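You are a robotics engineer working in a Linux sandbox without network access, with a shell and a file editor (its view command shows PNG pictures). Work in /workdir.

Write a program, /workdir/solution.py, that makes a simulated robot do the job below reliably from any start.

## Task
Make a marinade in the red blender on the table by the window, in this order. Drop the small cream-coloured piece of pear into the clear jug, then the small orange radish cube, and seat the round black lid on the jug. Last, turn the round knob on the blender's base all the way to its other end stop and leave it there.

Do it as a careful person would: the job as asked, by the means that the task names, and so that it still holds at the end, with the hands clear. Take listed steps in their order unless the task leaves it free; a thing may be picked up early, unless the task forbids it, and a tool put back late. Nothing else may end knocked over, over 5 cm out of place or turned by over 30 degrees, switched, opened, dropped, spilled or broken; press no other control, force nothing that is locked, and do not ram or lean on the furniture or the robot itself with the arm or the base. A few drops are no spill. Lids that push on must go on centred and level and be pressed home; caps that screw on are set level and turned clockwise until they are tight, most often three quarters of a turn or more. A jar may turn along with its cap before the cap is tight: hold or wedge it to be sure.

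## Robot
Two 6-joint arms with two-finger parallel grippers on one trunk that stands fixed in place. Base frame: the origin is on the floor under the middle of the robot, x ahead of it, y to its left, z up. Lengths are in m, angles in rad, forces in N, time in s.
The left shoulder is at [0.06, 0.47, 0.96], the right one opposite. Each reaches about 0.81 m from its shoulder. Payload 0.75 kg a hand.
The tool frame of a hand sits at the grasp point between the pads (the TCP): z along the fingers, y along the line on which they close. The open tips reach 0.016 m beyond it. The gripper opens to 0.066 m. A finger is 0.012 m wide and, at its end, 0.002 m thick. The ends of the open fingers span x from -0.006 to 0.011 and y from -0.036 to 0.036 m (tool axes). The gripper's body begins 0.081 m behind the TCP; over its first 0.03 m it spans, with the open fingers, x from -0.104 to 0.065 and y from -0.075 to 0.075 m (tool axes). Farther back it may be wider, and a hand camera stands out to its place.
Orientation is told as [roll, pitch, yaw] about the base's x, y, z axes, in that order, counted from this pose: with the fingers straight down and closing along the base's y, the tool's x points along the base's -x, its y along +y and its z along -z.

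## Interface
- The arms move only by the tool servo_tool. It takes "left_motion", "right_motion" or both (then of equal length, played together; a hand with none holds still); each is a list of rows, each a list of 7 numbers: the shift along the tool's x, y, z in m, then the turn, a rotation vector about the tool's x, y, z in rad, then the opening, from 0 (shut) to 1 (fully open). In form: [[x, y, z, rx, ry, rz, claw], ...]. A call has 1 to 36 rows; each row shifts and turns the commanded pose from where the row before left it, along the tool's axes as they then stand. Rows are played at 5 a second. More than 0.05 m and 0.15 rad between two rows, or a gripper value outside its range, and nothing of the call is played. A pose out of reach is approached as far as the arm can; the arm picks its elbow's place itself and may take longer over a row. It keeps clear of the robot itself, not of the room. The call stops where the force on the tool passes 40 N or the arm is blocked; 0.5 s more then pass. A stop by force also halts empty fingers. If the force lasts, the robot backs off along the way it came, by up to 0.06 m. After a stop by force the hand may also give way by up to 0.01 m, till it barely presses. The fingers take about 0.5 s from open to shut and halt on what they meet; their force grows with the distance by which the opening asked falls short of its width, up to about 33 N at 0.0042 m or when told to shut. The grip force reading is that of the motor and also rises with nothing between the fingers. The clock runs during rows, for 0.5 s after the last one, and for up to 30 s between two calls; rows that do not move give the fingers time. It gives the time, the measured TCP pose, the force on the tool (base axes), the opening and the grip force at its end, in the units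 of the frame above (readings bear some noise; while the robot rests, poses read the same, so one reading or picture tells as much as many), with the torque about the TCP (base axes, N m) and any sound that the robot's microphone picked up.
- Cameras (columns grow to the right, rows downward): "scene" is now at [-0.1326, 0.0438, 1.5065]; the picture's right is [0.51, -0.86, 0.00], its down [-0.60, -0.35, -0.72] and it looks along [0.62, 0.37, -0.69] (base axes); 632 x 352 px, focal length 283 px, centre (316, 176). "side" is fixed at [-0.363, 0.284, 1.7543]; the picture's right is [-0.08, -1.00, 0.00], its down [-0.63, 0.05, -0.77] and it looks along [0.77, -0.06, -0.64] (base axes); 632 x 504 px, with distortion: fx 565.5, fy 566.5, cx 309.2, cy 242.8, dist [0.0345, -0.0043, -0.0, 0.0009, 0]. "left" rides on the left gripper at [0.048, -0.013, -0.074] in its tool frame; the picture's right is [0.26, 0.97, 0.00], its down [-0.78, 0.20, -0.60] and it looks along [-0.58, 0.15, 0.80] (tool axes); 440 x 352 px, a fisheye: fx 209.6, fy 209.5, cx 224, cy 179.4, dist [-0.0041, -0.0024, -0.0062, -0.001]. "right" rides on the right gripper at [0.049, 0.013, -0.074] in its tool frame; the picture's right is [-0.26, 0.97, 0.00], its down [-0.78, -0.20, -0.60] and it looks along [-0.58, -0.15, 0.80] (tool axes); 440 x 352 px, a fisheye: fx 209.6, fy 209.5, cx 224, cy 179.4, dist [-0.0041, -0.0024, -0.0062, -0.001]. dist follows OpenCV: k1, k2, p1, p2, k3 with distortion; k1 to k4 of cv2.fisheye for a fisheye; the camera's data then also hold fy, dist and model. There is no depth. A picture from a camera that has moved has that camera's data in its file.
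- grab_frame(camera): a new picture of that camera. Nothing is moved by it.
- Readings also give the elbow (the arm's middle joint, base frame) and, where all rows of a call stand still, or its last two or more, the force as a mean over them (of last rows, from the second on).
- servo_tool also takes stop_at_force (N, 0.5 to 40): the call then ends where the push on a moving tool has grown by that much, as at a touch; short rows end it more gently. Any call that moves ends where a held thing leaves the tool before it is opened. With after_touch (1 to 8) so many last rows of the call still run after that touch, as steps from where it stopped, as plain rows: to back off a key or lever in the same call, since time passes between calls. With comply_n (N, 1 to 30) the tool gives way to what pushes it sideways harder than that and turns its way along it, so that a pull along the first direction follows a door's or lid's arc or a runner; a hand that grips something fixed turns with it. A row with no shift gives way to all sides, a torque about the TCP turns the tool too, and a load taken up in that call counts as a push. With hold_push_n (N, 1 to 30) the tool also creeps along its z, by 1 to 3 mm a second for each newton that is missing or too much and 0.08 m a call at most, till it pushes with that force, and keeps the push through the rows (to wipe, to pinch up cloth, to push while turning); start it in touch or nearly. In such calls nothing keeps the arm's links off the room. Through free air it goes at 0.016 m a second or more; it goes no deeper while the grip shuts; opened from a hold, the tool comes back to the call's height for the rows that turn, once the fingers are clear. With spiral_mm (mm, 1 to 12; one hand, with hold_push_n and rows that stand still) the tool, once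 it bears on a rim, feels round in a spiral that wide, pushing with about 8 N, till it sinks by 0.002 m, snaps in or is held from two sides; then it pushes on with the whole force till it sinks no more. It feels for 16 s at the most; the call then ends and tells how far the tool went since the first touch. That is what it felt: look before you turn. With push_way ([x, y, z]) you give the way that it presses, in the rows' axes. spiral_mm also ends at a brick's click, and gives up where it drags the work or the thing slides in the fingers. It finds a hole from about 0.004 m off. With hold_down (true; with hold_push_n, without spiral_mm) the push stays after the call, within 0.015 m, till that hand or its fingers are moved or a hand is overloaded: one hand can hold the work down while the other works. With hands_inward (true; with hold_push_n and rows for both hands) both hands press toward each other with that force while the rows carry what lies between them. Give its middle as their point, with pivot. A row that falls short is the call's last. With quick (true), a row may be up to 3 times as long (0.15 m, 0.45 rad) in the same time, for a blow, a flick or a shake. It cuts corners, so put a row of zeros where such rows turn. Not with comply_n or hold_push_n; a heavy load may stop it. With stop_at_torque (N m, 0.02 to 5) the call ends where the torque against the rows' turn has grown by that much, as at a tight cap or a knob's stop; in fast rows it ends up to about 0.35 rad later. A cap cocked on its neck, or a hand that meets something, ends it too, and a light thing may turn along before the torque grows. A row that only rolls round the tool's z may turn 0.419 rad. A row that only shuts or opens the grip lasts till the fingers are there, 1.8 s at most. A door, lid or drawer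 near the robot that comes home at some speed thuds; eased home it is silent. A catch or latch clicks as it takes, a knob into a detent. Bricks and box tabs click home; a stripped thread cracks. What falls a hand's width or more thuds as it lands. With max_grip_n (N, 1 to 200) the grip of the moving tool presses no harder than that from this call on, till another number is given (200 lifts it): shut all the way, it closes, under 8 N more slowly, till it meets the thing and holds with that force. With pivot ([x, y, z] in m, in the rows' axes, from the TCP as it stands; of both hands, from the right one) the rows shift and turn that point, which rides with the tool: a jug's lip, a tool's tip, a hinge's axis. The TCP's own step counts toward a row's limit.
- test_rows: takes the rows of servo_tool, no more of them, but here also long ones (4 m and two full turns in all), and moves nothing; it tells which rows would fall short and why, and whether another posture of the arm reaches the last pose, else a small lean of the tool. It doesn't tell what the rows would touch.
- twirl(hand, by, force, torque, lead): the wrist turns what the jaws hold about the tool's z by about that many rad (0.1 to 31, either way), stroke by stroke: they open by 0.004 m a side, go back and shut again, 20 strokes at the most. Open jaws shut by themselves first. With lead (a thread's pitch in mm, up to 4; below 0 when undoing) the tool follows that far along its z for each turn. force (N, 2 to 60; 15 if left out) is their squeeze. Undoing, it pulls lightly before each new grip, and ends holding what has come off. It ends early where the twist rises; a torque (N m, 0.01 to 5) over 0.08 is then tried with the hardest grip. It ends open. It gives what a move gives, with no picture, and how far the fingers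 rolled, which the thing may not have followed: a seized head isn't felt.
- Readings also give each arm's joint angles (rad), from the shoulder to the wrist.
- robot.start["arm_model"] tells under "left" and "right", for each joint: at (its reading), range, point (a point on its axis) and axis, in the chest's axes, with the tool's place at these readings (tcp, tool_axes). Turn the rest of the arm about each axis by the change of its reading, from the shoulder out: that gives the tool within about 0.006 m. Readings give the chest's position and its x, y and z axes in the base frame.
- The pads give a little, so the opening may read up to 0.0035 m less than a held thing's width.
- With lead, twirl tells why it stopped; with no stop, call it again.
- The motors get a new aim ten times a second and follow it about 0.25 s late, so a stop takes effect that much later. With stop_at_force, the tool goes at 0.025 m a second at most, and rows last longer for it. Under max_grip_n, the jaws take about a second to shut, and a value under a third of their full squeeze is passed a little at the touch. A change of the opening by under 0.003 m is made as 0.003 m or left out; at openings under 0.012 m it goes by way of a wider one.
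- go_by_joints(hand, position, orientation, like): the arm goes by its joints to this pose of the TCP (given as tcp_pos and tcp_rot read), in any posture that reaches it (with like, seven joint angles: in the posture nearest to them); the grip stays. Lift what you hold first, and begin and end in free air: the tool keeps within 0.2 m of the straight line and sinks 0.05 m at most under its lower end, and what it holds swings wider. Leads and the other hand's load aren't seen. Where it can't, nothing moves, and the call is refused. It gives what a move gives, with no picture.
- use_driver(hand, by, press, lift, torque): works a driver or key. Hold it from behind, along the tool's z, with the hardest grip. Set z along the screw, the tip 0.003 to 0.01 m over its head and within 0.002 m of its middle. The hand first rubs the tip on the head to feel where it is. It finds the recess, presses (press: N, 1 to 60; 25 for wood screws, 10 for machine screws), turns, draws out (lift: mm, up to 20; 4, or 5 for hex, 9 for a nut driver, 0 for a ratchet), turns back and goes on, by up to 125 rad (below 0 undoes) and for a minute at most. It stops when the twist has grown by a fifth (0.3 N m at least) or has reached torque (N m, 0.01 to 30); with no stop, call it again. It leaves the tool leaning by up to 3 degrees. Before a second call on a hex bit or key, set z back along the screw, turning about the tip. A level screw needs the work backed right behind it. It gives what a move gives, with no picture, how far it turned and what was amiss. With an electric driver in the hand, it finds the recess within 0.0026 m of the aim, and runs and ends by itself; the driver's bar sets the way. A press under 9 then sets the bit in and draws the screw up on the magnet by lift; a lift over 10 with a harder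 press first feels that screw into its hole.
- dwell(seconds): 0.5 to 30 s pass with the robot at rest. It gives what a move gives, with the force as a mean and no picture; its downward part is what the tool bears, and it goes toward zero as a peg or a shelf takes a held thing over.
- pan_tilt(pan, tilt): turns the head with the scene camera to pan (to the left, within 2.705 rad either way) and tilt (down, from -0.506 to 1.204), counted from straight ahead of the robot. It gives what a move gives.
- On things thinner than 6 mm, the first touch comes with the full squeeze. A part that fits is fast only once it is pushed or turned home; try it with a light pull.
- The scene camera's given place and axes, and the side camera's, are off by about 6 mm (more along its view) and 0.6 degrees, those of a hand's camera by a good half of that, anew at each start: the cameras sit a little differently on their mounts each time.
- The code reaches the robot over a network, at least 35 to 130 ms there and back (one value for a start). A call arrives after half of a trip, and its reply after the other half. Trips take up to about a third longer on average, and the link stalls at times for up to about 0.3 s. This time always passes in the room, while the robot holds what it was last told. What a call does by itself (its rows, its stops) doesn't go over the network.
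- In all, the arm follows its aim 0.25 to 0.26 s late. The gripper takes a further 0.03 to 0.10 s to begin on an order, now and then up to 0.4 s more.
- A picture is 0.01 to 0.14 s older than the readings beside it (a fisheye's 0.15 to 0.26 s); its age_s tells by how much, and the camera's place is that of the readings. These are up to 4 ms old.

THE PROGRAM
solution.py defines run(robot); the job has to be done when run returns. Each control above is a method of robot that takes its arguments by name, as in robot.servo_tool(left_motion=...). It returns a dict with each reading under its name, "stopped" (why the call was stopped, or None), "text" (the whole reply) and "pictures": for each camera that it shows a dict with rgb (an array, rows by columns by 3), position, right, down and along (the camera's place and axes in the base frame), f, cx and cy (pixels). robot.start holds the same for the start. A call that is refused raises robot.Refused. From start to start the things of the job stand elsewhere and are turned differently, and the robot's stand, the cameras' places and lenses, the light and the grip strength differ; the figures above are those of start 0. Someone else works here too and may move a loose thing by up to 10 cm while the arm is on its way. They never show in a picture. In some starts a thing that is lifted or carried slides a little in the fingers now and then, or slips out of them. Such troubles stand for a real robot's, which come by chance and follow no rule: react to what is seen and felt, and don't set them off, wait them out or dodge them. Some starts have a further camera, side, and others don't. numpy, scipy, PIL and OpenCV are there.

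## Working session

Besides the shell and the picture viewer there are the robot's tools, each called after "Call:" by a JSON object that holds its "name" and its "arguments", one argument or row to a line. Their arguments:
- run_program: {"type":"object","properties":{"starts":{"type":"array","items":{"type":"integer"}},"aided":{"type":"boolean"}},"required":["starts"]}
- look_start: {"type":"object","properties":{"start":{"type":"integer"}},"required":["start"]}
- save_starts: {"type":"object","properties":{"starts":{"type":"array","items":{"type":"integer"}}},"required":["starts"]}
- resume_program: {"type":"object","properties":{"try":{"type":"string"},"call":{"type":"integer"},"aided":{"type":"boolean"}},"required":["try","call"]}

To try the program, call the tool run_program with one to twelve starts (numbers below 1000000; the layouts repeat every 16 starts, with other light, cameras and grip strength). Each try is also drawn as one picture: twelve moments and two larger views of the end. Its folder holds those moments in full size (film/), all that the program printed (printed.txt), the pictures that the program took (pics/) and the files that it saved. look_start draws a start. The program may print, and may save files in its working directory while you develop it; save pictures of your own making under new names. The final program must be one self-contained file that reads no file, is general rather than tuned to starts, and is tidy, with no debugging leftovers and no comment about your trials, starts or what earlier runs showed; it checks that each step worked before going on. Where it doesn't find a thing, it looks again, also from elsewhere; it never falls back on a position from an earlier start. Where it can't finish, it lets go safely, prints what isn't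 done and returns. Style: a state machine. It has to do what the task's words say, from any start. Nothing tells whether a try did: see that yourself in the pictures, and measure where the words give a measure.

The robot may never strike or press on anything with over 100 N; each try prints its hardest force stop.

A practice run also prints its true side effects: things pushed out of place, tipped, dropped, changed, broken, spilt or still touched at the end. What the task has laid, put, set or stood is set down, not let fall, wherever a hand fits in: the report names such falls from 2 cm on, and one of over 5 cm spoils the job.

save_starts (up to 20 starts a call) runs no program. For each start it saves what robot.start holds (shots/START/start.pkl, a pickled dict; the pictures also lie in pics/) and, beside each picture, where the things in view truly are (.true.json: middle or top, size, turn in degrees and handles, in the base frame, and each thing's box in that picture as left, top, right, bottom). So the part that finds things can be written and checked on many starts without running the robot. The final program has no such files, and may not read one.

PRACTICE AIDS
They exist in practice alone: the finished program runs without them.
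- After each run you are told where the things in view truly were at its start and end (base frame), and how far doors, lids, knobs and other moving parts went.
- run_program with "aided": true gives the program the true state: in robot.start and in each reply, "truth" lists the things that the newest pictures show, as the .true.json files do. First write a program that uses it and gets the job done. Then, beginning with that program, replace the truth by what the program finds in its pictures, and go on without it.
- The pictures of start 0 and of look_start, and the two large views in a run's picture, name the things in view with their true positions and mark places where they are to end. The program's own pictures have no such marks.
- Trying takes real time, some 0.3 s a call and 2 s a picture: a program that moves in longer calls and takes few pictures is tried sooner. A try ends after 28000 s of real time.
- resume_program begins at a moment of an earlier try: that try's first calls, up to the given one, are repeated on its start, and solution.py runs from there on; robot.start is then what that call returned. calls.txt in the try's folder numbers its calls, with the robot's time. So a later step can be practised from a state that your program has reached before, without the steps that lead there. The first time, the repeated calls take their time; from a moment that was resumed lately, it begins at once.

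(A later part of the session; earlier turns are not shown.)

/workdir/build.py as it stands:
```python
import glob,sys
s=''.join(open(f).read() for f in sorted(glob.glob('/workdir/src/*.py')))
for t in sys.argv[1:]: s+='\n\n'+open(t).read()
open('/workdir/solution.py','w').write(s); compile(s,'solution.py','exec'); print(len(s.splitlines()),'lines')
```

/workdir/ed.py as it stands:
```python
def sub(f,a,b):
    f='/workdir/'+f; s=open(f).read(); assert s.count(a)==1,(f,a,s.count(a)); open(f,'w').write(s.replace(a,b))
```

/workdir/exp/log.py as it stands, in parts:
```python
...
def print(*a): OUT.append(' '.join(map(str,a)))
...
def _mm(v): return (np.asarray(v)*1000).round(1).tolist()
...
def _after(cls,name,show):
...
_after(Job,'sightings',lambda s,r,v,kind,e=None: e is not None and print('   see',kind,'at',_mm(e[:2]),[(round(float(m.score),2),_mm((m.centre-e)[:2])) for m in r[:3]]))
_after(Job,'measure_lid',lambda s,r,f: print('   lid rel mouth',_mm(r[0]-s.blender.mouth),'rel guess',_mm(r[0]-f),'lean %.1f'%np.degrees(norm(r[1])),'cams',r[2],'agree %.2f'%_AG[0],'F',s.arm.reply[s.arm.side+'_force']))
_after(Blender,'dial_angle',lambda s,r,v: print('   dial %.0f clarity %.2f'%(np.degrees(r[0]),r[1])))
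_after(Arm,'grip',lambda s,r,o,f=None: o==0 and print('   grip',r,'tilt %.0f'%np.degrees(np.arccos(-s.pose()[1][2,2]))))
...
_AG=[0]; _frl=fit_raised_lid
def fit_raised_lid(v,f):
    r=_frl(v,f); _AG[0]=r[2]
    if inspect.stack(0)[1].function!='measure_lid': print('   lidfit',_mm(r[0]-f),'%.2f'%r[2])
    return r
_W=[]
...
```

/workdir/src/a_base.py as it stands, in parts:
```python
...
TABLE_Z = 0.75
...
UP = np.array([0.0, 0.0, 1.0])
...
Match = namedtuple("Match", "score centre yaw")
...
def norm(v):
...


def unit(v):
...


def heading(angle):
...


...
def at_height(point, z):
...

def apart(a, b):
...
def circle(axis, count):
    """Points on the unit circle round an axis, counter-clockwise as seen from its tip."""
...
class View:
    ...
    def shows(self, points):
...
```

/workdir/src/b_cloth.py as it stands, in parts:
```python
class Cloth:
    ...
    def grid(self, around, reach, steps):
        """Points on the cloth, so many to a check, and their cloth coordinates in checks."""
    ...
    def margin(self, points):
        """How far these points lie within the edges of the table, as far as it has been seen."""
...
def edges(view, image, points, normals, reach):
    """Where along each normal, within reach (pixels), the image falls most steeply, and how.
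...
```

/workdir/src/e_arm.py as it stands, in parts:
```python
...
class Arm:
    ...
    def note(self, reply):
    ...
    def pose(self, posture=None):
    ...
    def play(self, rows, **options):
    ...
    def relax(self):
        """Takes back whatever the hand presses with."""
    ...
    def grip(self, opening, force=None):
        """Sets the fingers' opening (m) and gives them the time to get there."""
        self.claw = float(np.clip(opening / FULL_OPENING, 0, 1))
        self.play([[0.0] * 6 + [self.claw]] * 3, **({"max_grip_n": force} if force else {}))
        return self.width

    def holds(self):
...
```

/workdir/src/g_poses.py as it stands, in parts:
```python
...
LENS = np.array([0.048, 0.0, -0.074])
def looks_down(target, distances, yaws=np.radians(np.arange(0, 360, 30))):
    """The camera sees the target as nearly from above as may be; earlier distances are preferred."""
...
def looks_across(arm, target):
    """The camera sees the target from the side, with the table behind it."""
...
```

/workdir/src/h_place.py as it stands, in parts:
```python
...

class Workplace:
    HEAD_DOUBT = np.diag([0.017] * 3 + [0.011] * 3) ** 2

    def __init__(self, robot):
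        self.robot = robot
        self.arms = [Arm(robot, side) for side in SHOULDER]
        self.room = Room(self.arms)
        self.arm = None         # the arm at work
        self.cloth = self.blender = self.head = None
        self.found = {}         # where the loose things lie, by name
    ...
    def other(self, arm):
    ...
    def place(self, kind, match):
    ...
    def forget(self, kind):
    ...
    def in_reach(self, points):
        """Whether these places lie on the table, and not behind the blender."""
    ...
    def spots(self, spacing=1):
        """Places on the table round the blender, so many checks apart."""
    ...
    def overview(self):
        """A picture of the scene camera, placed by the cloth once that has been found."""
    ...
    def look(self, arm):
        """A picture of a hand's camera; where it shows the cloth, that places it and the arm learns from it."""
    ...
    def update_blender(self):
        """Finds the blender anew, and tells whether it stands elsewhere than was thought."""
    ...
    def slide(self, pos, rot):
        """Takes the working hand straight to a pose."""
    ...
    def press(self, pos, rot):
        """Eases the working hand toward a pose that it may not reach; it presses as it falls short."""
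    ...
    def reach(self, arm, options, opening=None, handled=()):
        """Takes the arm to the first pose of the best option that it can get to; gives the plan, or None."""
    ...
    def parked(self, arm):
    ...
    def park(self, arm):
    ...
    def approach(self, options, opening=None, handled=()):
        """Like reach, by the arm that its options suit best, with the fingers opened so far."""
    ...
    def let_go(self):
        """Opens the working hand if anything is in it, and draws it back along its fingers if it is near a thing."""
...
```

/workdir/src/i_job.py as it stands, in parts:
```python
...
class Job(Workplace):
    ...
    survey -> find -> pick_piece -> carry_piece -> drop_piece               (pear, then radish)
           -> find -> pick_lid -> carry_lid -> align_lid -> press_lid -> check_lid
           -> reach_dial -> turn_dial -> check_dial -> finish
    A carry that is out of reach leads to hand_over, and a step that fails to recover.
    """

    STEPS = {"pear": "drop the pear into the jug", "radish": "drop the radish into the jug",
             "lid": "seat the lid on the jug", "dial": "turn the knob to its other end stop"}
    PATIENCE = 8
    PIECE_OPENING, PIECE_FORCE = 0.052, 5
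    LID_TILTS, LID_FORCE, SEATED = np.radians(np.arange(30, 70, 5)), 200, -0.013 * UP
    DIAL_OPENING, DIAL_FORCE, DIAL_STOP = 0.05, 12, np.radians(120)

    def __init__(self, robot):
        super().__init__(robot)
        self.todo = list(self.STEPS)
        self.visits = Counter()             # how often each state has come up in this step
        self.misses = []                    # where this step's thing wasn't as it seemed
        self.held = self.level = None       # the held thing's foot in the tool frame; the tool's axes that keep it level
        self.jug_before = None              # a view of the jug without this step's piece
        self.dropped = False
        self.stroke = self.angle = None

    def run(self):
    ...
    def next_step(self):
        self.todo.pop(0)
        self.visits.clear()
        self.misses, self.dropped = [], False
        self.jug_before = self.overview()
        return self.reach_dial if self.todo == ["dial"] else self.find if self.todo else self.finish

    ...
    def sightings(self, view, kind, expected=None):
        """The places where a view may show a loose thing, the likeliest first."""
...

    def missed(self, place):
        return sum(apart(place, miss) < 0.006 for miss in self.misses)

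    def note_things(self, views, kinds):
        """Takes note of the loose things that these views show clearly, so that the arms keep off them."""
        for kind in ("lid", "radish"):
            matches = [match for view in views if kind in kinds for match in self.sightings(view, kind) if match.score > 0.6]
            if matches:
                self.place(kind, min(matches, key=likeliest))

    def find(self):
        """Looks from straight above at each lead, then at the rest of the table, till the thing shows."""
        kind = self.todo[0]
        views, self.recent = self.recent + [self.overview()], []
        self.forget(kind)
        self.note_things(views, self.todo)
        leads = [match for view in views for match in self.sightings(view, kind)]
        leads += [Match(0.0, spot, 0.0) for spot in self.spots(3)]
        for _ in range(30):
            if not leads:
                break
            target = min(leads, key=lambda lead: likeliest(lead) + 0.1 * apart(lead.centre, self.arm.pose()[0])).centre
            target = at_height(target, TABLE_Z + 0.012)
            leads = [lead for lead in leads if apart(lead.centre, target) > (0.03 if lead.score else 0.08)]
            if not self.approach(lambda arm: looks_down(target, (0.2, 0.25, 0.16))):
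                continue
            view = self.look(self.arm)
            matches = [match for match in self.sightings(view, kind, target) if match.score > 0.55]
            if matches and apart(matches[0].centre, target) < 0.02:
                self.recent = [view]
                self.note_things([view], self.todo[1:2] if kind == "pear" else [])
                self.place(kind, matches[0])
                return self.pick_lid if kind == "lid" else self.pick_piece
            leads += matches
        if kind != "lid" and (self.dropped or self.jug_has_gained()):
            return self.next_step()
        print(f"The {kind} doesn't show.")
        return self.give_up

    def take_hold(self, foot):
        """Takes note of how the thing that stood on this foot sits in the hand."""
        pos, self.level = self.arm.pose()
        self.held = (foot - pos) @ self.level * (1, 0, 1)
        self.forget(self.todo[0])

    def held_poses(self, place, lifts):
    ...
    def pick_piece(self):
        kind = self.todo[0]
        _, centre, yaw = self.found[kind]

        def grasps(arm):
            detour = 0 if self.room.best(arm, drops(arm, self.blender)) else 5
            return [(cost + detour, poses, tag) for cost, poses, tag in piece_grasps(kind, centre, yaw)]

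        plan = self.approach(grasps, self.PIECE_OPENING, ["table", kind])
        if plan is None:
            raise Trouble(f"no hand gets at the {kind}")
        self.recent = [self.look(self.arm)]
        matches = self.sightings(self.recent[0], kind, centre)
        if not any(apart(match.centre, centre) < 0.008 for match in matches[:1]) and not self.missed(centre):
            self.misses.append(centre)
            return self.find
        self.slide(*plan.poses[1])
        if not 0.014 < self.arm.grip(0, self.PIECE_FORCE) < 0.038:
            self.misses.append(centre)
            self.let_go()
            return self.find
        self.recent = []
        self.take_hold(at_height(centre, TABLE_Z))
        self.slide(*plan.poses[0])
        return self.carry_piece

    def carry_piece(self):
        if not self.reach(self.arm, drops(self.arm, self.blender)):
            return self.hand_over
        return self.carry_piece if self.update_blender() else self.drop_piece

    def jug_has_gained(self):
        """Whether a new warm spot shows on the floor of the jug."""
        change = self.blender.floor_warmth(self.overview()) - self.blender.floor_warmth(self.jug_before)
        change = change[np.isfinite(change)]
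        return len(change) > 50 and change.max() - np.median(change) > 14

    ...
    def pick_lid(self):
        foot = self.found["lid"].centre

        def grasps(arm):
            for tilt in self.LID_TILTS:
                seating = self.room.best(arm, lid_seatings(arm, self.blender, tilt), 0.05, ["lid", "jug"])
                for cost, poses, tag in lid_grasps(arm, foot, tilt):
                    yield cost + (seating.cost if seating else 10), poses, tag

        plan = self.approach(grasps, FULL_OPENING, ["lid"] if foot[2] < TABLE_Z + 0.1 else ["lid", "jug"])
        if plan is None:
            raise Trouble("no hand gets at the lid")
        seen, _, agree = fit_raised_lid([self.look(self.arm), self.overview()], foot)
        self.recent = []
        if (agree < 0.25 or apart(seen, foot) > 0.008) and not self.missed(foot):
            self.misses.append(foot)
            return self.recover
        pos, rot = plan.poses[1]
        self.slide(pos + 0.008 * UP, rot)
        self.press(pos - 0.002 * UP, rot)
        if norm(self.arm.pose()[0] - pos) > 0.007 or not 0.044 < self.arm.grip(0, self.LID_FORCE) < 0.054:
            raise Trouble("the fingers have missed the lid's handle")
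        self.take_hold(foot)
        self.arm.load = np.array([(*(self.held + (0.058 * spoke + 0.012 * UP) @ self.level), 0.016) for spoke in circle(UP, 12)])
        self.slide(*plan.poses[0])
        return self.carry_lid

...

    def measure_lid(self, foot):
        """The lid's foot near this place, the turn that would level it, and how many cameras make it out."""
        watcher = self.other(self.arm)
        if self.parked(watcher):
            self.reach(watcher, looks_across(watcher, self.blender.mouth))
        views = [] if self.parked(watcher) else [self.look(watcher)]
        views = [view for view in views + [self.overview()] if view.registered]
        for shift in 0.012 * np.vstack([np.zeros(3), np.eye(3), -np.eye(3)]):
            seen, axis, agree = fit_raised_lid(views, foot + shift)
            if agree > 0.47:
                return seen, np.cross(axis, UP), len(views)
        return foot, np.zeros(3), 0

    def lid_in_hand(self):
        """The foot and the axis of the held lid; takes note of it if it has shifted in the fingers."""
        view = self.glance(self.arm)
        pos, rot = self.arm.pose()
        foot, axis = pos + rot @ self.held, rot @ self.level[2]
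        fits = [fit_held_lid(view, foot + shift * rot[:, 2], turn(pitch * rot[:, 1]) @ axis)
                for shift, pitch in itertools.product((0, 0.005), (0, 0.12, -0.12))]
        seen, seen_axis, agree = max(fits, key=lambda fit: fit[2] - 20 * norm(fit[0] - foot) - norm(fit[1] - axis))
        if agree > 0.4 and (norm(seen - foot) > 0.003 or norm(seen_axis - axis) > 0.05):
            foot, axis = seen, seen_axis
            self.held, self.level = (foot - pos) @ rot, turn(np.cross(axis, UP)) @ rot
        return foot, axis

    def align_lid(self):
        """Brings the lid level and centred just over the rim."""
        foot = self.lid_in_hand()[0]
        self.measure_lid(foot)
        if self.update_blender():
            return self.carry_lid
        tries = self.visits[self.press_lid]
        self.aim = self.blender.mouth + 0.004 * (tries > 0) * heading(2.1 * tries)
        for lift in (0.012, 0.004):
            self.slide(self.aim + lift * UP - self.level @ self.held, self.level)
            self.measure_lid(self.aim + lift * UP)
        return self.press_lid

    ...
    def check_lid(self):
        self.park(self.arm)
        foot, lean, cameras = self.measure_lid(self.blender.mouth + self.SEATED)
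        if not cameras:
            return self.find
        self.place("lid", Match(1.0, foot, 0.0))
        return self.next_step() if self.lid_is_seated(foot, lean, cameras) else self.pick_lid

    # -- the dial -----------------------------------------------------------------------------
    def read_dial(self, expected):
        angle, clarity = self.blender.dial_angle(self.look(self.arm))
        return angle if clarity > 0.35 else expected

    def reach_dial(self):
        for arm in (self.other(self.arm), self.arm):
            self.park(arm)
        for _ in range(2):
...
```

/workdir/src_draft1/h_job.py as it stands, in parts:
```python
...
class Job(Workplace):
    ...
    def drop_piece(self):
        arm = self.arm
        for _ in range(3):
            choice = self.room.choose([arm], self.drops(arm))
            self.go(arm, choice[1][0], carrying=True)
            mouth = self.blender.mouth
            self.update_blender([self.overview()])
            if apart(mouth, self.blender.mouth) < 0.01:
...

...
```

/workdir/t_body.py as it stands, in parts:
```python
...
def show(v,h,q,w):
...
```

```bash
cd /workdir && cp -r src src_draft2 && python3 - <<'EOF'
from ed import sub
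s=open('src/i_job.py').read()
a=s.index('    def find(self):'); b=s.index('    def take_hold')
new='''    def find(self):
        """Looks from straight above at each lead, then at the rest of the table, till the thing shows."""
        kind = self.todo[0]
        views, self.recent = self.recent + [self.overview()], []
        search = Search(self.spots(0.1, -0.03))
        if kind in self.found:
            search.leads.append(self.found[kind]._replace(score=0.6))
        self.forget(kind)
        self.note_things(views, self.todo[1:])
        search.leads += [match for view in views for match in self.sightings(view, kind)]
        best = Match(0.0, None, 0.0)
        for target in search.targets(lambda: self.arm.pose()[0]):
            if self.in_reach(target) and self.approach(lambda arm: search.looks(target)):
                view = self.look(self.arm)
                matches = self.sightings(view, kind, target)
                search.note(view, self.arm.pose()[0], matches)
                best = min([best] + [match for match in matches if apart(match.centre, target) < 0.025], key=likeliest)
                if best.score > 0.55 and best.score > matches[0].score - 0.1:
                    self.recent = [view]
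                    self.note_things([view], self.todo[1:2] if kind == "pear" else [])
                    break
        if best.score <= 0.55 and kind != "lid" and (self.dropped or self.jug_has_gained()):
            return self.next_step()
        if not best.score:
            print(f"The {kind} doesn't show.")
            return self.give_up
        self.place(kind, best)
        return self.pick_lid if kind == "lid" else self.pick_piece

'''
open('src/i_job.py','w').write(s[:a]+new+s[b:])
EOF
grep -n "spots(" src/*.py; cat runs/019_start14/log.txt | sed -n 1,60p
```

```text
src/h_place.py:46:    def spots(self, spacing=1):
src/h_place.py:109:        spots = self.spots()
src/i_job.py:94:        search = Search(self.spots(0.1, -0.03))
src/i_job.py:326:        spots = [spot for spot in self.spots() if self.cloth.margin(spot) > 0.04]
survey [pear] t0 v0 c0 None
find [pear] t22 v5 c12 left
   see pear at [299.0, 53.1] [(1.02, [0.3, 0.6]), (1.02, [0.3, 0.6])]
pick_piece [pear] t28 v7 c16 left
   see pear at [299.3, 53.8] [(1.08, [-1.0, -0.5]), (1.04, [-1.0, -0.5])]
   grip 0.03 tilt 0
carry_piece [pear] t41 v8 c23 left
drop_piece [pear] t47 v9 c25 left
   ~ 49.3 heard: thud
   warmth n261 41.1
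find [radish] t49 v12 c30 left
   see radish at [363.2, 26.8] [(1.0, [1.0, -2.0]), (1.0, [1.0, -2.0])]
pick_piece [radish] t56 v14 c34 left
   see radish at [364.2, 24.9] []
find [radish] t65 v15 c38 left
   see radish at [319.3, -23.9] []
   see radish at [316.2, 117.0] []
   see radish at [313.1, 257.9] []
   see radish at [454.0, 260.9] []
   see radish at [594.9, 264.0] []
   see radish at [591.8, 404.9] []
   see radish at [588.7, 545.8] []
   see radish at [585.7, 686.6] []
   see radish at [444.8, 683.6] []
   see radish at [447.9, 542.7] []
   see radish at [450.9, 401.8] []
   see radish at [310.1, 398.7] []
   see radish at [307.0, 539.6] []
   see radish at [303.9, 680.5] []
   see radish at [460.2, -20.8] []
   see radish at [601.1, -17.7] []
   warmth n261 0.8
The radish doesn't show.
give_up [radish] t187 v36 c105 right
finish [radish] t190 v36 c107 right
Not done: drop the radish into the jug; seat the lid on the jug; turn the knob to its other end stop
cpu 29 calls 110 blender ([475.1, 124.2], np.float64(181.4))
```

```bash
cd /workdir && python3 - <<'EOF'
from ed import sub
s=open('src/i_job.py').read()
a=s.index('    def find(self):'); b=s.index('    def take_hold')
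new='''    def find(self):
        """Looks from straight above at each lead, then at the rest of the table, till the thing shows."""
        kind = self.todo[0]
        views, self.recent = self.recent + [self.overview()], []
        search = Search(self.spots(0.1, -0.03))
        if kind in self.found:
            search.leads.append(self.found[kind]._replace(score=0.6))
        self.forget(kind)
        self.note_things(views, self.todo)
        search.leads += [match for view in views for match in self.sightings(view, kind)]
        best = Match(0.0, None, 0.0)
        for target in search.targets(self.arm.pose()[0]):
            if self.approach(lambda arm: search.looks(target)):
                view = self.look(self.arm)
                matches = self.sightings(view, kind, target)
                best = min([best] + [match for match in matches if apart(match.centre, target) < 0.025], key=likeliest)
                if best.score > max([self.CLEAR] + [match.score - 0.15 for match in matches]):
                    self.recent = [view]
                    self.note_things([view], self.todo[1:2] if kind == "pear" else [])
                    break
                search.note(view, matches + self.sightings(self.overview(), kind))
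        if best.score < self.CLEAR and kind != "lid" and (self.dropped or self.jug_has_gained()):
            return self.next_step()
        if not best.score:
            print(f"The {kind} doesn't show.")
            return self.give_up
        self.place(kind, best)
        return self.pick_lid if kind == "lid" else self.pick_piece

'''
open('src/i_job.py','w').write(s[:a]+new+s[b:])

sub('src/h_place.py','''    def spots(self, spacing=1):
        """Places on the table round the blender, so many checks apart."""
        points = self.cloth.grid(self.blender.foot, self.cloth.REACH, 1)[0][::spacing, ::spacing].reshape(-1, 3)
        return points[self.in_reach(points) & (self.cloth.margin(points) > 0) & (norm(points - self.blender.foot) > 0.13)]
''','''    def spots(self, away, margin):
        """Places on the table, a check apart, at least so far away from the blender's axis and within the edges."""
        points = self.cloth.grid(self.blender.foot, self.cloth.REACH, 1)[0].reshape(-1, 3)
        return points[self.in_reach(points) & (norm(points - self.blender.foot) > away) & (self.cloth.margin(points) > margin)]
''')
sub('src/h_place.py','spots = self.spots()','spots = self.spots(0.13, 0)')
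sub('src/i_job.py','''        spots = [spot for spot in self.spots() if self.cloth.margin(spot) > 0.04]
        options = [(cost + awkwardness(spot), poses, spot) for spot in spots
''','''        options = [(cost + awkwardness(spot), poses, spot) for spot in self.spots(0.13, 0.04)
''')
sub('src/h_place.py','''class Workplace:
''','''class Search:
    """Where to look next for a thing: at its leads, then wherever the table hasn't been seen from above."""

    LOOKS = 40

    def __init__(self, spots):
        self.unseen = spots
        self.leads, self.visited, self.stands = [], [], []

    def promise(self, lead):
        return lead.score - 0.25 * sum(apart(lead.centre, place) < 0.03 for place in self.visited)

    def targets(self, place):
        """The places to look at, from this one on; near ones are preferred."""
        for _ in range(self.LOOKS):
            leads = [lead for lead in self.leads if self.promise(lead) > 0.4]
            if leads:
                place = max(leads, key=lambda lead: self.promise(lead) - 0.1 * apart(lead.centre, place)).centre
            elif len(self.unseen):
                crowd = (norm(self.unseen[:, None] - self.unseen) < 0.1).sum(1)
                place = self.unseen[np.argmax(crowd - 50 * norm(self.unseen - place))]
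            else:
                return
            place = at_height(place, TABLE_Z + 0.012)
            self.visited.append(place)
            self.unseen = self.unseen[norm(self.unseen - place) > 0.03]
            yield place

    def looks(self, target):
        """The options to look at a target, rather from where the camera hasn't been."""
        for cost, poses, tag in looks_down(target, (0.2, 0.25, 0.16)):
            lens = poses[0][0] + poses[0][1] @ LENS
            yield cost + 0.5 * sum(norm(lens - stand) < 0.04 for stand in self.stands), poses, tag

    def note(self, view, leads):
        """Takes note of a look that hasn't settled the matter."""
        self.stands.append(view.pos)
        self.leads += leads
        if view.registered and len(self.unseen):
            shown = view.shows(self.unseen[:, None] + 0.03 * circle(UP, 6)).reshape(-1, 6).all(1)
            self.unseen = self.unseen[~shown | (unit(self.unseen - view.pos)[:, 2] > -0.75)]


class Workplace:
''')
sub('src/i_job.py','''    PATIENCE = 8
''','''    PATIENCE, CLEAR = 10, 0.55
''')
sub('src/i_job.py','''        self.misses = []                    # where this step's thing wasn't as it seemed
''','''        self.doubts = []                    # where this step's thing didn't show from close by
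        self.misses = []                    # where the fingers shut on nothing
''')
sub('src/i_job.py','self.misses, self.dropped = [], False','self.doubts, self.misses, self.dropped = [], [], False')
sub('src/i_job.py','''    def missed(self, place):
        return sum(apart(place, miss) < 0.006 for miss in self.misses)
''','''    def missed(self, place):
        return sum(apart(place, miss) < 0.006 for miss in self.misses)

    def first_doubt(self, place):
        """Takes note that the thing didn't show here from close by, and tells whether that is news."""
        self.doubts.append(place)
        return all(apart(place, earlier) > 0.006 for earlier in self.doubts[:-1])
''')
sub('src/i_job.py','''        if not any(apart(match.centre, centre) < 0.008 for match in matches[:1]) and not self.missed(centre):
            self.misses.append(centre)
''','''        if not any(apart(match.centre, centre) < 0.008 for match in matches[:1]) and self.first_doubt(centre):
''')
sub('src/i_job.py','''        if (agree < 0.25 or apart(seen, foot) > 0.008) and not self.missed(foot):
            self.misses.append(foot)
''','''        if (agree < 0.25 or apart(seen, foot) > 0.008) and self.first_doubt(foot):
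''')
sub('src/i_job.py','np.median(change) > 14','np.median(change) > 7')
EOF
grep -n "first\b" src/i_job.py | head; sed -n 1,80p runs/019_start12/log.txt | tail -50
```

```text
68:        """The places where a view may show a loose thing, the likeliest first."""
308:        here, first = np.argmin(norm(swing - arm.posture())), 4 - quarters
309:        if here != first:
310:            self.travel(arm, lambda: through(swing[here:first + 1] or swing[first:here + 1][::-1]), arm.SLOW)
313:        arm.follow(through(swing[first:]), arm.SLOW, free=False)
find [radish] t69 v12 c38 left
   see radish at [301.7, 392.7] [(0.93, [-2.9, -3.5]), (0.68, [-2.9, -3.5])]
pick_piece [radish] t78 v14 c44 left
   see radish at [298.9, 389.1] [(0.99, [-0.3, -0.1]), (0.78, [-0.3, -0.1])]
   grip 0.0216 tilt 15
carry_piece [radish] t93 v15 c53 left
drop_piece [radish] t100 v16 c56 left
   ~ 102.3 heard: thud
   warmth n261 26.3
find [lid] t102 v19 c61 left
   see lid at [414.2, 629.6] []
   see lid at [401.2, 769.9] [(0.45, [-113.3, 26.0])]
   see lid at [388.1, 910.2] [(0.83, [-98.4, -117.5])]
   see lid at [289.7, 792.7] [(0.89, [0.9, 4.7])]
pick_lid [lid] t126 v24 c78 left
   lidfit [-0.1, -1.3, 0.6] 0.50
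   press short [0.0, 0.6, 1.1] F [1.4, -0.1, 10.0]
   grip 0.0508 tilt 35
carry_lid [lid] t151 v26 c93 left
align_lid [lid] t162 v27 c98 left
   in hand: rel mouth [-0.9, 0.0, 30.5] lean [ 0.2 -0.1] held [25.1, -0.0, 34.8] tilt 35.3 elbow 1.62
   lid rel mouth [4.4, 1.1, 28.0] rel guess [5.3, 1.1, -2.5] lean 2.8 cams 2 agree 0.47 F [1.4, -0.6, -9.2]
   lid rel mouth [5.3, 1.7, 9.8] rel guess [5.3, 1.7, -2.2] lean 1.4 cams 2 agree 0.49 F [13.0, 2.8, 9.0]
   lid rel mouth [6.0, -5.9, 1.5] rel guess [6.0, -5.9, -2.5] lean 2.8 cams 2 agree 0.47 F [-7.6, -2.7, -4.8]
press_lid [lid] t183 v35 c121 left
   press short [-0.9, 0.7, 3.8] F [10.7, -0.6, 10.9]
   press short [-1.2, -0.5, 14.9] F [6.8, 2.2, 16.8]
   in hand: rel mouth [-0.4, -0.4, -11.2] lean [-2.1 -0.9] held [25.1, -0.0, 34.8] tilt 35.3 elbow 1.82
   lid rel mouth [4.1, 2.3, -12.4] rel guess [4.1, 2.3, 0.6] lean 0.6 cams 2 agree 0.61 F [2.5, 0.3, -5.6]
check_lid [lid] t198 v39 c135 left
   lid rel mouth [1.2, -1.9, -12.9] rel guess [1.2, -1.9, 0.1] lean 1.6 cams 2 agree 0.61 F [-1.2, -6.6, -7.9]
reach_dial [dial] t202 v42 c140 left
   dial 5 clarity 0.64
   dial 4 clarity 0.72
turn_dial [dial] t230 v46 c157 left
   grip 0.0328 tilt 46
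   ~ 244.7 heard: click
   dial 61 clarity 0.82
turn_dial [dial] t245 v47 c163 left
   grip 0.0328 tilt 46
   dial 108 clarity 0.73
turn_dial [dial] t275 v48 c172 left
   grip 0.0335 tilt 41
   ~ 289.7 heard: click
   dial 119 clarity 0.86
check_dial [dial] t292 v49 c178 left
   dial 119 clarity 0.81
finish [] t300 v51 c185 left
The job is done.
cpu 36 calls 188 blender ([440.3, 497.9], np.float64(186.0))
```

```bash
cd /workdir && python3 - <<'EOF'
from ed import sub
s=open('src/i_job.py').read()
a=s.index('    def measure_lid(self'); b=s.index('    def lid_in_hand')
s=s[:a]+'''    def views_of_mouth(self):
        """The jug's mouth as the idle hand and the scene camera see it."""
        watcher = self.other(self.arm)
        if self.parked(watcher):
            self.reach(watcher, looks_across(watcher, self.blender.mouth))
        views = [] if self.parked(watcher) else [self.look(watcher)]
        return [view for view in views + [self.overview()] if view.registered]

'''+s[b:]
a=s.index('    def align_lid(self'); b=s.index('    # -- the dial')
s=s[:a]+'''    def hover(self, lift):
        self.slide(self.aim + lift * UP - self.level @ self.held, self.level)

    def align_lid(self):
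        """Brings the lid level and centred just over the rim.

        The hand's own idea of the lid's place counts for less after each failed press, and the aim roams.
        """
        self.lid_in_hand()
        self.views_of_mouth()
        if self.update_blender():
            return self.carry_lid
        failures = self.visits[self.press_lid]
        self.aim = self.blender.mouth
        self.hover(0.012)
        foot = self.lid_in_hand()[0]
        seen, _, agree = fit_raised_lid(self.views_of_mouth(), foot, 0.002 * (1 + min(failures, 2)))
        self.aim = self.aim - (seen - foot) * (1, 1, 0) * (agree > 0.3) + 0.0035 * (failures > 1) * heading(2.4 * failures)
        self.hover(0.004)
        return self.press_lid

    def press_lid(self):
        seat = self.aim + self.SEATED
        pos = seat - self.level @ self.held
        self.press(pos - 0.002 * UP, self.level)
        self.press(pos - (0.008 + 0.006 * min(self.visits[self.press_lid], 3)) * UP, self.level)
        self.arm.relax()
        if self.arm.holds() and self.lid_in_hand()[0][2] > seat[2] + 0.004:
            self.hover(0.022)
            return self.align_lid
        self.place("lid", Match(1.0, seat, 0.0))
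        self.let_go()
        return self.check_lid

    def check_lid(self):
        """Looks whether the lid sits centred, level and home; one camera alone is given more leeway."""
        self.park(self.arm)
        views, seat = self.views_of_mouth(), self.blender.mouth + self.SEATED
        for shift in 0.012 * np.vstack([np.zeros(3), np.eye(3), -np.eye(3)]):
            foot, axis, agree = fit_raised_lid(views, seat + shift)
            if agree > 0.47:
                self.place("lid", Match(1.0, foot, 0.0))
                misfit = max(apart(foot, seat) / 0.007, (foot[2] - seat[2]) / 0.004, norm(axis - UP) / 0.047)
                return self.next_step() if misfit < 2 / len(views) else self.pick_lid
        return self.find

'''+s[b:]
s=s.replace('''        self.stroke = self.angle = None
''','''        self.aim = None                     # where the lid's foot is to enter the jug
        self.stroke = self.angle = None     # the plan for turning the knob, and how far that is turned
''')
s=s.replace('''            return self.carry_piece
        self.let_go()
        if kind == "dial":
            return self.reach_dial
''','''            return self.carry_piece
        below = at_height(self.arm.pose()[0], TABLE_Z)
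        self.let_go()
        if kind == "dial":
            return self.reach_dial
        self.found.setdefault(kind, Match(0.0, below, 0.0))
''')
open('src/i_job.py','w').write(s)
sub('src/e_arm.py','''        self.play([[0.0] * 6 + [self.claw]] * 3, **({"max_grip_n": force} if force else {}))
        return self.width
''','''        for _ in range(3):
            if self.play([[0.0] * 6 + [self.claw]] * 3, **({"max_grip_n": force} if force else {})):
                break
        return self.width
''')
sub('exp/log.py','''_after(Job,'measure_lid',lambda s,r,f: print('   lid rel mouth',_mm(r[0]-s.blender.mouth),'rel guess',_mm(r[0]-f),'lean %.1f'%np.degrees(norm(r[1])),'cams',r[2],'agree %.2f'%_AG[0],'F',s.arm.reply[s.arm.side+'_force']))
''','')
sub('exp/log.py','''def fit_raised_lid(v,f):
    r=_frl(v,f); _AG[0]=r[2]
    if inspect.stack(0)[1].function!='measure_lid': print('   lidfit',_mm(r[0]-f),'%.2f'%r[2])
''','''def fit_raised_lid(v,f,*a):
    r=_frl(v,f,*a); _AG[0]=r[2]
    print('   lidfit',len(v),_mm(r[0]-f),'lean %.1f'%np.degrees(norm(r[1]-UP)),'%.2f'%r[2])
''')
EOF
grep -h "check_lid" -A1 runs/019_*/log.txt | grep "lid rel" | cut -c1-110; python3 build.py exp/log.py
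```

```text
   lid rel mouth [-0.8, 1.4, -12.4] rel guess [-0.8, 1.4, 0.6] lean 0.8 cams 2 agree 0.69 F [10.9, 1.6, 9.0]
   lid rel mouth [3.1, -1.2, -12.5] rel guess [3.1, -1.2, 0.5] lean 0.8 cams 2 agree 0.75 F [-9.9, 1.5, -12.7]
   lid rel mouth [3.1, 0.6, -12.8] rel guess [3.1, 0.6, 0.2] lean 0.8 cams 2 agree 0.65 F [-11.0, -0.9, -10.7]
   lid rel mouth [1.2, -1.9, -12.9] rel guess [1.2, -1.9, 0.1] lean 1.6 cams 2 agree 0.61 F [-1.2, -6.6, -7.9]
   lid rel mouth [3.2, 1.0, -12.1] rel guess [3.2, 1.0, 0.9] lean 0.3 cams 2 agree 0.67 F [1.6, 0.8, -7.7]
   lid rel mouth [2.1, -1.1, -11.6] rel guess [2.1, -1.1, 1.4] lean 0.7 cams 2 agree 0.68 F [-7.6, -1.5, -8.5]
   lid rel mouth [2.2, 0.6, -11.8] rel guess [2.2, 0.6, 1.2] lean 0.5 cams 2 agree 0.62 F [-8.5, -1.9, -11.4]
   lid rel mouth [-2.4, 1.6, -12.8] rel guess [-2.4, 1.6, 0.2] lean 0.3 cams 2 agree 0.69 F [12.1, -2.0, 11.4]
   lid rel mouth [2.7, 3.0, -12.6] rel guess [2.7, 3.0, 0.4] lean 0.7 cams 2 agree 0.76 F [12.8, -0.8, 8.2]
   lid rel mouth [3.1, 2.6, -13.3] rel guess [3.1, 2.6, -0.3] lean 0.6 cams 2 agree 0.77 F [1.6, -1.7, -10.1]
   lid rel mouth [-2.8, 0.0, -11.7] rel guess [-2.8, 0.0, 1.3] lean 0.9 cams 2 agree 0.60 F [-10.0, -1.4, -10.
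1889 lines
```

```bash
cd /workdir && python3 - <<'EOF'
from ed import sub
s=open('src/i_job.py').read()
s=s.replace('self.dropped','self.delivered')
open('src/i_job.py','w').write(s)
sub('src/i_job.py','''        self.delivered = False
''','''        self.delivered = False              # whether the hand has let this step's thing go where it belongs
''')
sub('src/i_job.py','''kind != "lid" and (self.delivered or self.jug_has_gained()):''','''(self.delivered or kind != "lid" and self.jug_has_gained()):''')
sub('src/i_job.py','''        self.let_go()
        return self.check_lid
''','''        self.let_go()
        self.delivered = True
        return self.check_lid
''')
sub('src/i_job.py','''        self.forget(self.todo[0])
''','''        self.delivered = False
        self.forget(self.todo[0])
''')
sub('src/i_job.py','''level and home; one camera alone is given more leeway."""''','''level and home; one camera alone, or a second seating, has more leeway."""''')
sub('src/i_job.py','''        for shift in 0.012 * np.vstack''','''        leeway = 1.0 if len(views) > self.visits[self.check_lid] else 1.7
        for shift in 0.012 * np.vstack''')
sub('src/i_job.py','misfit < 2 / len(views)','misfit < leeway')
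EOF
python3 build.py exp/log.py
```

```text
1892 lines
```

Call:
{"name": "run_program", "arguments": {
  "starts": [14,0,17,20,21,25,26,27,29,30,32,34]
}}

```text
start 14: the program ran to its end; ended at 257 s after 161 calls; force stops 0; side effects: none; picture: runs/020_start14/film.png
truly, at the start (base frame, m): pear piece middle [0.294, 0.059, 0.759], turned -31.0 degrees; blender jug middle [0.47, 0.106, 1.003], turned -88.0 degrees; radish cube middle [0.36, 0.032, 0.76], turned 96.0 degrees; blender lid middle [0.472, 0.354, 0.769], turned 42.0 degrees; blender speed dial middle [0.376, 0.129, 0.835], turned to 0.0 degrees (shut 0.0, open 120.0)
truly, at the end (base frame, m): pear piece middle [0.501, 0.148, 0.941], turned -156.0 degrees; blender jug middle [0.47, 0.106, 1.003], turned -88.0 degrees; radish cube middle [0.499, 0.117, 0.938], turned 102.0 degrees; blender lid middle [0.468, 0.132, 1.112], turned 15.0 degrees; blender speed dial middle [0.376, 0.128, 0.835], turned to 120.0 degrees (shut 0.0, open 120.0)
truly, parts that move: blender speed dial turns from 0 (shut) to 120 (open) degrees: 0 at the start, 0 to 120 on the way, 120 at the end; blender drive turns from 0 (shut) to 180 (open) degrees: 0 at the start, 0 to 0 on the way, 0 at the end; window table call bell button slides from 0 (shut) to 2 (open) mm: -0 at the start, -0 to -0 on the way, -0 at the end
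S f p c d f p f p c d f P C A R K r t t k F
The job is done.

start 0: the program ran to its end; ended at 222 s after 144 calls; force stops 0; side effects: none; picture: runs/020_start0/film.png
truly, at the start (base frame, m): pear piece middle [0.291, 0.122, 0.759], turned -16.0 degrees; blender jug middle [0.511, 0.121, 1.003], turned -85.0 degrees; radish cube middle [0.362, 0.113, 0.76], turned 23.0 degrees; blender lid middle [0.354, 0.336, 0.769], turned 72.0 degrees; blender speed dial middle [0.416, 0.137, 0.835], turned to 0.0 degrees (shut 0.0, open 120.0)
truly, at the end (base frame, m): pear piece middle [0.534, 0.133, 0.938], turned 9.0 degrees; blender jug middle [0.511, 0.121, 1.003], turned -84.0 degrees; radish cube middle [0.488, 0.171, 0.933], turned -117.0 degrees; blender lid middle [0.508, 0.147, 1.112], turned 61.0 degrees; blender speed dial middle [0.416, 0.137, 0.835], turned to 120.0 degrees (shut 0.0, open 120.0)
truly, parts that move: blender speed dial turns from 0 (shut) to 120 (open) degrees: 0 at the start, 0 to 120 on the way, 120 at the end; blender drive turns from 0 (shut) to 180 (open) degrees: 0 at the start, 0 to 70190.2 on the way, 70190.2 at the end
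S f p c d f p c d f P C A R K r t t k F
The job is done.

start 17: the program ran to its end; ended at 252 s after 172 calls; force stops 0; side effects: none; picture: runs/020_start17/film.png
truly, at the start (base frame, m): pear piece middle [0.365, 0.144, 0.759], turned 101.0 degrees; blender jug middle [0.573, 0.006, 1.003], turned -95.0 degrees; radish cube middle [0.34, -0.041, 0.76], turned 114.0 degrees; blender lid middle [0.543, 0.317, 0.769], turned 179.0 degrees; blender speed dial middle [0.483, 0.038, 0.835], turned to 0.0 degrees (shut 0.0, open 120.0)
truly, at the end (base frame, m): pear piece middle [0.583, 0.061, 0.938], turned -100.0 degrees; blender jug middle [0.573, 0.006, 1.003], turned -95.0 degrees; radish cube middle [0.584, 0.032, 0.943], turned -162.0 degrees; blender lid middle [0.574, 0.033, 1.112], turned 158.0 degrees; blender speed dial middle [0.483, 0.038, 0.835], turned to 120.0 degrees (shut 0.0, open 120.0)
truly, parts that move: blender speed dial turns from 0 (shut) to 120 (open) degrees: 0 at the start, 0 to 120 on the way, 120 at the end; blender drive turns from 0 (shut) to 180 (open) degrees: 0 at the start, 0 to 58575.4 on the way, 58575.4 at the end
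S f p c d f p c d f P recover f P C A R K r t t k F
The job is done.

start 20: the program ran to its end; ended at 257 s after 163 calls; force stops 0; side effects: none; picture: runs/020_start20/film.png
truly, at the start (base frame, m): pear piece middle [0.31, 0.127, 0.759], turned -140.0 degrees; blender jug middle [0.453, 0.052, 1.003], turned -97.0 degrees; radish cube middle [0.327, 0.078, 0.76], turned -154.0 degrees; blender lid middle [0.403, 0.323, 0.769], turned -118.0 degrees; blender speed dial middle [0.364, 0.087, 0.835], turned to 0.0 degrees (shut 0.0, open 120.0)
truly, at the end (base frame, m): pear piece middle [0.477, 0.048, 0.938], turned -144.0 degrees; blender jug middle [0.453, 0.052, 1.003], turned -97.0 degrees; radish cube middle [0.457, 0.078, 0.944], turned -135.0 degrees; blender lid middle [0.455, 0.076, 1.112], turned -144.0 degrees; blender speed dial middle [0.364, 0.087, 0.835], turned to 120.0 degrees (shut 0.0, open 120.0)
truly, parts that move: blender speed dial turns from 0 (shut) to 120 (open) degrees: 0 at the start, 0 to 120 on the way, 120 at the end; blender drive turns from 0 (shut) to 180 (open) degrees: 0 at the start, 0 to 0 on the way, 0 at the end
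S f p c d f p c d f P C A R K r t t k F
The job is done.

start 21: the program ran to its end; ended at 244 s after 146 calls; force stops 0; side effects: none; picture: runs/020_start21/film.png
truly, at the start (base frame, m): pear piece middle [0.302, 0.121, 0.759], turned 3.0 degrees; blender jug middle [0.467, 0.098, 1.003], turned -83.0 degrees; radish cube middle [0.295, -0.03, 0.76], turned 129.0 degrees; blender lid middle [0.317, 0.335, 0.769], turned 89.0 degrees; blender speed dial middle [0.372, 0.113, 0.835], turned to 0.0 degrees (shut 0.0, open 120.0)
truly, at the end (base frame, m): pear piece middle [0.496, 0.14, 0.936], turned -64.0 degrees; blender jug middle [0.467, 0.098, 1.003], turned -84.0 degrees; radish cube middle [0.493, 0.107, 0.937], turned 164.0 degrees; blender lid middle [0.467, 0.125, 1.112], turned 72.0 degrees; blender speed dial middle [0.372, 0.112, 0.835], turned to 119.8 degrees (shut 0.0, open 120.0)
truly, parts that move: blender speed dial turns from 0 (shut) to 120 (open) degrees: 0 at the start, 0 to 120 on the way, 119.8 at the end; blender drive turns from 0 (shut) to 180 (open) degrees: 0 at the start, 0 to 0 on the way, 0 at the end
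S f p c d f p c d f P C A R K r t t k F
The job is done.

start 25: the program ran to its end; ended at 251 s after 160 calls; force stops 0; side effects: none; picture: runs/020_start25/film.png
truly, at the start (base frame, m): pear piece middle [0.346, 0.143, 0.759], turned 28.0 degrees; blender jug middle [0.552, 0.146, 1.003], turned -84.0 degrees; radish cube middle [0.366, -0.045, 0.76], turned -89.0 degrees; blender lid middle [0.309, 0.358, 0.769], turned -5.0 degrees; blender speed dial middle [0.457, 0.162, 0.835], turned to 0.0 degrees (shut 0.0, open 120.0)
truly, at the end (base frame, m): pear piece middle [0.575, 0.189, 0.938], turned 153.0 degrees; blender jug middle [0.551, 0.146, 1.003], turned -84.0 degrees; radish cube middle [0.576, 0.148, 0.938], turned 153.0 degrees; blender lid middle [0.548, 0.171, 1.112], turned -17.0 degrees; blender speed dial middle [0.457, 0.162, 0.835], turned to 120.0 degrees (shut 0.0, open 120.0)
truly, parts that move: blender speed dial turns from 0 (shut) to 120 (open) degrees: 0 at the start, 0 to 120 on the way, 120 at the end; blender drive turns from 0 (shut) to 180 (open) degrees: 0 at the start, 0 to 0 on the way, 0 at the end
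S f p c d f p c d f P C A R K r t t k F
The job is done.

start 26: the program ran to its end; ended at 251 s after 148 calls; force stops 0; side effects: none; picture: runs/020_start26/film.png
truly, at the start (base frame, m): pear piece middle [0.356, -0.001, 0.759], turned 73.0 degrees; blender jug middle [0.549, 0.084, 1.003], turned -92.0 degrees; radish cube middle [0.402, 0.185, 0.76], turned 128.0 degrees; blender lid middle [0.365, 0.319, 0.769], turned 102.0 degrees; blender speed dial middle [0.457, 0.112, 0.835], turned to 0.0 degrees (shut 0.0, open 120.0)
truly, at the end (base frame, m): pear piece middle [0.577, 0.099, 0.937], turned -167.0 degrees; blender jug middle [0.549, 0.084, 1.003], turned -92.0 degrees; radish cube middle [0.522, 0.126, 0.936], turned -58.0 degrees; blender lid middle [0.55, 0.108, 1.112], turned 93.0 degrees; blender speed dial middle [0.457, 0.112, 0.835], turned to 120.0 degrees (shut 0.0, open 120.0)
truly, parts that move: blender speed dial turns from 0 (shut) to 120 (open) degrees: 0 at the start, 0 to 120 on the way, 120 at the end; blender drive turns from 0 (shut) to 180 (open) degrees: 0 at the start, 0 to 63979 on the way, 63979 at the end
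S f p c d f p c d f P C A R K r t t k F
The job is done.

start 27: the program ran to its end; ended at 255 s after 157 calls; force stops 0; side effects: none; picture: runs/020_start27/film.png
truly, at the start (base frame, m): pear piece middle [0.273, 0.038, 0.759], turned 165.0 degrees; blender jug middle [0.5, 0.075, 1.003], turned -92.0 degrees; radish cube middle [0.309, -0.093, 0.76], turned -87.0 degrees; blender lid middle [0.409, 0.432, 0.769], turned -165.0 degrees; blender speed dial middle [0.409, 0.104, 0.835], turned to 0.0 degrees (shut 0.0, open 120.0)
truly, at the end (base frame, m): pear piece middle [0.533, 0.116, 0.936], turned 116.0 degrees; blender jug middle [0.5, 0.075, 1.003], turned -92.0 degrees; radish cube middle [0.53, 0.082, 0.937], turned 152.0 degrees; blender lid middle [0.503, 0.101, 1.112], turned 159.0 degrees; blender speed dial middle [0.408, 0.103, 0.835], turned to 120.0 degrees (shut 0.0, open 120.0)
truly, parts that move: blender speed dial turns from 0 (shut) to 120 (open) degrees: 0 at the start, 0 to 120 on the way, 120 at the end; blender drive turns from 0 (shut) to 180 (open) degrees: 0 at the start, 0 to 0 on the way, 0 at the end
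S f p c d f p c d f P C A R K r t t k F
The job is done.

start 29: the program ran to its end; ended at 267 s after 169 calls; force stops 0; side effects: none; picture: runs/020_start29/film.png
truly, at the start (base frame, m): pear piece middle [0.314, 0.184, 0.759], turned -122.0 degrees; blender jug middle [0.433, 0.107, 1.003], turned -91.0 degrees; radish cube middle [0.301, 0.003, 0.76], turned -153.0 degrees; blender lid middle [0.363, 0.407, 0.769], turned -34.0 degrees; blender speed dial middle [0.341, 0.133, 0.835], turned to 0.0 degrees (shut 0.0, open 120.0); blender drive middle [0.434, 0.132, 0.896], turned to 0.0 degrees (shut 0.0, open 180.0)
truly, at the end (base frame, m): pear piece middle [0.436, 0.168, 0.942], turned 56.0 degrees; blender jug middle [0.433, 0.107, 1.003], turned -91.0 degrees; radish cube middle [0.463, 0.116, 0.936], turned -24.0 degrees; blender lid middle [0.434, 0.134, 1.112], turned -55.0 degrees; blender speed dial middle [0.341, 0.133, 0.835], turned to 120.0 degrees (shut 0.0, open 120.0); blender drive middle [0.434, 0.132, 0.896], turned to 100679.8 degrees (shut 0.0, open 180.0)
truly, parts that move: blender speed dial turns from 0 (shut) to 120 (open) degrees: 0 at the start, 0 to 120 on the way, 120 at the end; blender drive turns from 0 (shut) to 180 (open) degrees: 0 at the start, 0 to 100680 on the way, 100680 at the end
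S f p c d f p f p c d f P C A R K r t t k F
The job is done.

start 30: the program ran to its end; ended at 260 s after 160 calls; force stops 0; side effects: none; picture: runs/020_start30/film.png
truly, at the start (base frame, m): pear piece middle [0.294, 0.059, 0.759], turned -31.0 degrees; blender jug middle [0.47, 0.106, 1.003], turned -88.0 degrees; radish cube middle [0.36, 0.032, 0.76], turned 96.0 degrees; blender lid middle [0.472, 0.354, 0.769], turned 42.0 degrees; blender speed dial middle [0.376, 0.129, 0.835], turned to 0.0 degrees (shut 0.0, open 120.0)
truly, at the end (base frame, m): pear piece middle [0.498, 0.118, 0.938], turned -24.0 degrees; blender jug middle [0.47, 0.107, 1.003], turned -88.0 degrees; radish cube middle [0.488, 0.159, 0.941], turned 37.0 degrees; blender lid middle [0.472, 0.133, 1.112], turned 18.0 degrees; blender speed dial middle [0.376, 0.129, 0.835], turned to 120.0 degrees (shut 0.0, open 120.0)
truly, parts that move: blender speed dial turns from 0 (shut) to 120 (open) degrees: 0 at the start, 0 to 120 on the way, 120 at the end; blender drive turns from 0 (shut) to 180 (open) degrees: 0 at the start, 0 to 73852.6 on the way, 73852.6 at the end; window table call bell button slides from 0 (shut) to 2 (open) mm: -0 at the start, -0 to -0 on the way, -0 at the end
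S f p c d f p c d f P C A R K r t t k F
The job is done.

start 32: the program ran to its end; ended at 277 s after 184 calls; force stops 0; side effects: none; picture: runs/020_start32/film.png
truly, at the start (base frame, m): pear piece middle [0.291, 0.122, 0.759], turned -16.0 degrees; blender jug middle [0.511, 0.121, 1.003], turned -85.0 degrees; radish cube middle [0.362, 0.113, 0.76], turned 23.0 degrees; blender lid middle [0.354, 0.336, 0.769], turned 72.0 degrees; blender speed dial middle [0.416, 0.137, 0.835], turned to 0.0 degrees (shut 0.0, open 120.0)
truly, at the end (base frame, m): pear piece middle [0.544, 0.135, 0.94], turned 167.0 degrees; blender jug middle [0.511, 0.121, 1.003], turned -84.0 degrees; radish cube middle [0.52, 0.152, 0.941], turned 9.0 degrees; blender lid middle [0.509, 0.143, 1.112], turned 67.0 degrees; blender speed dial middle [0.416, 0.137, 0.835], turned to 120.0 degrees (shut 0.0, open 120.0)
truly, parts that move: blender speed dial turns from 0 (shut) to 120 (open) degrees: 0 at the start, 0 to 120 on the way, 120 at the end; blender drive turns from 0 (shut) to 180 (open) degrees: 0 at the start, 0 to 0 on the way, 0 at the end
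S f p c d f p c d f P recover f P C A R K r t t k F
   !! stopped servo_tool stopped in row 6 (left hand): the held thing left the tool; the commanded pose is now
pick_lid: the left hand has lost what it held
The job is done.

start 34: the program ran to its end; ended at 256 s after 171 calls; force stops 0; side effects: none; picture: runs/020_start34/film.png
truly, at the start (base frame, m): pear piece middle [0.294, 0.178, 0.759], turned -164.0 degrees; blender jug middle [0.515, 0.08, 1.003], turned -93.0 degrees; radish cube middle [0.352, 0.074, 0.76], turned 13.0 degrees; blender lid middle [0.493, 0.302, 0.769], turned -160.0 degrees; blender speed dial middle [0.424, 0.11, 0.835], turned to 0.0 degrees (shut 0.0, open 120.0)
truly, at the end (base frame, m): pear piece middle [0.544, 0.093, 0.937], turned -153.0 degrees; blender jug middle [0.515, 0.079, 1.003], turned -93.0 degrees; radish cube middle [0.487, 0.123, 0.935], turned -35.0 degrees; blender lid middle [0.515, 0.105, 1.112], turned -179.0 degrees; blender speed dial middle [0.424, 0.109, 0.835], turned to 120.0 degrees (shut 0.0, open 120.0)
truly, parts that move: blender speed dial turns from 0 (shut) to 120 (open) degrees: 0 at the start, 0 to 120 on the way, 120 at the end; blender drive turns from 0 (shut) to 180 (open) degrees: 0 at the start, 0 to 0 on the way, 0 at the end
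S f p c d f p c d f P recover f P C A R K r t t k F
The job is done.
```

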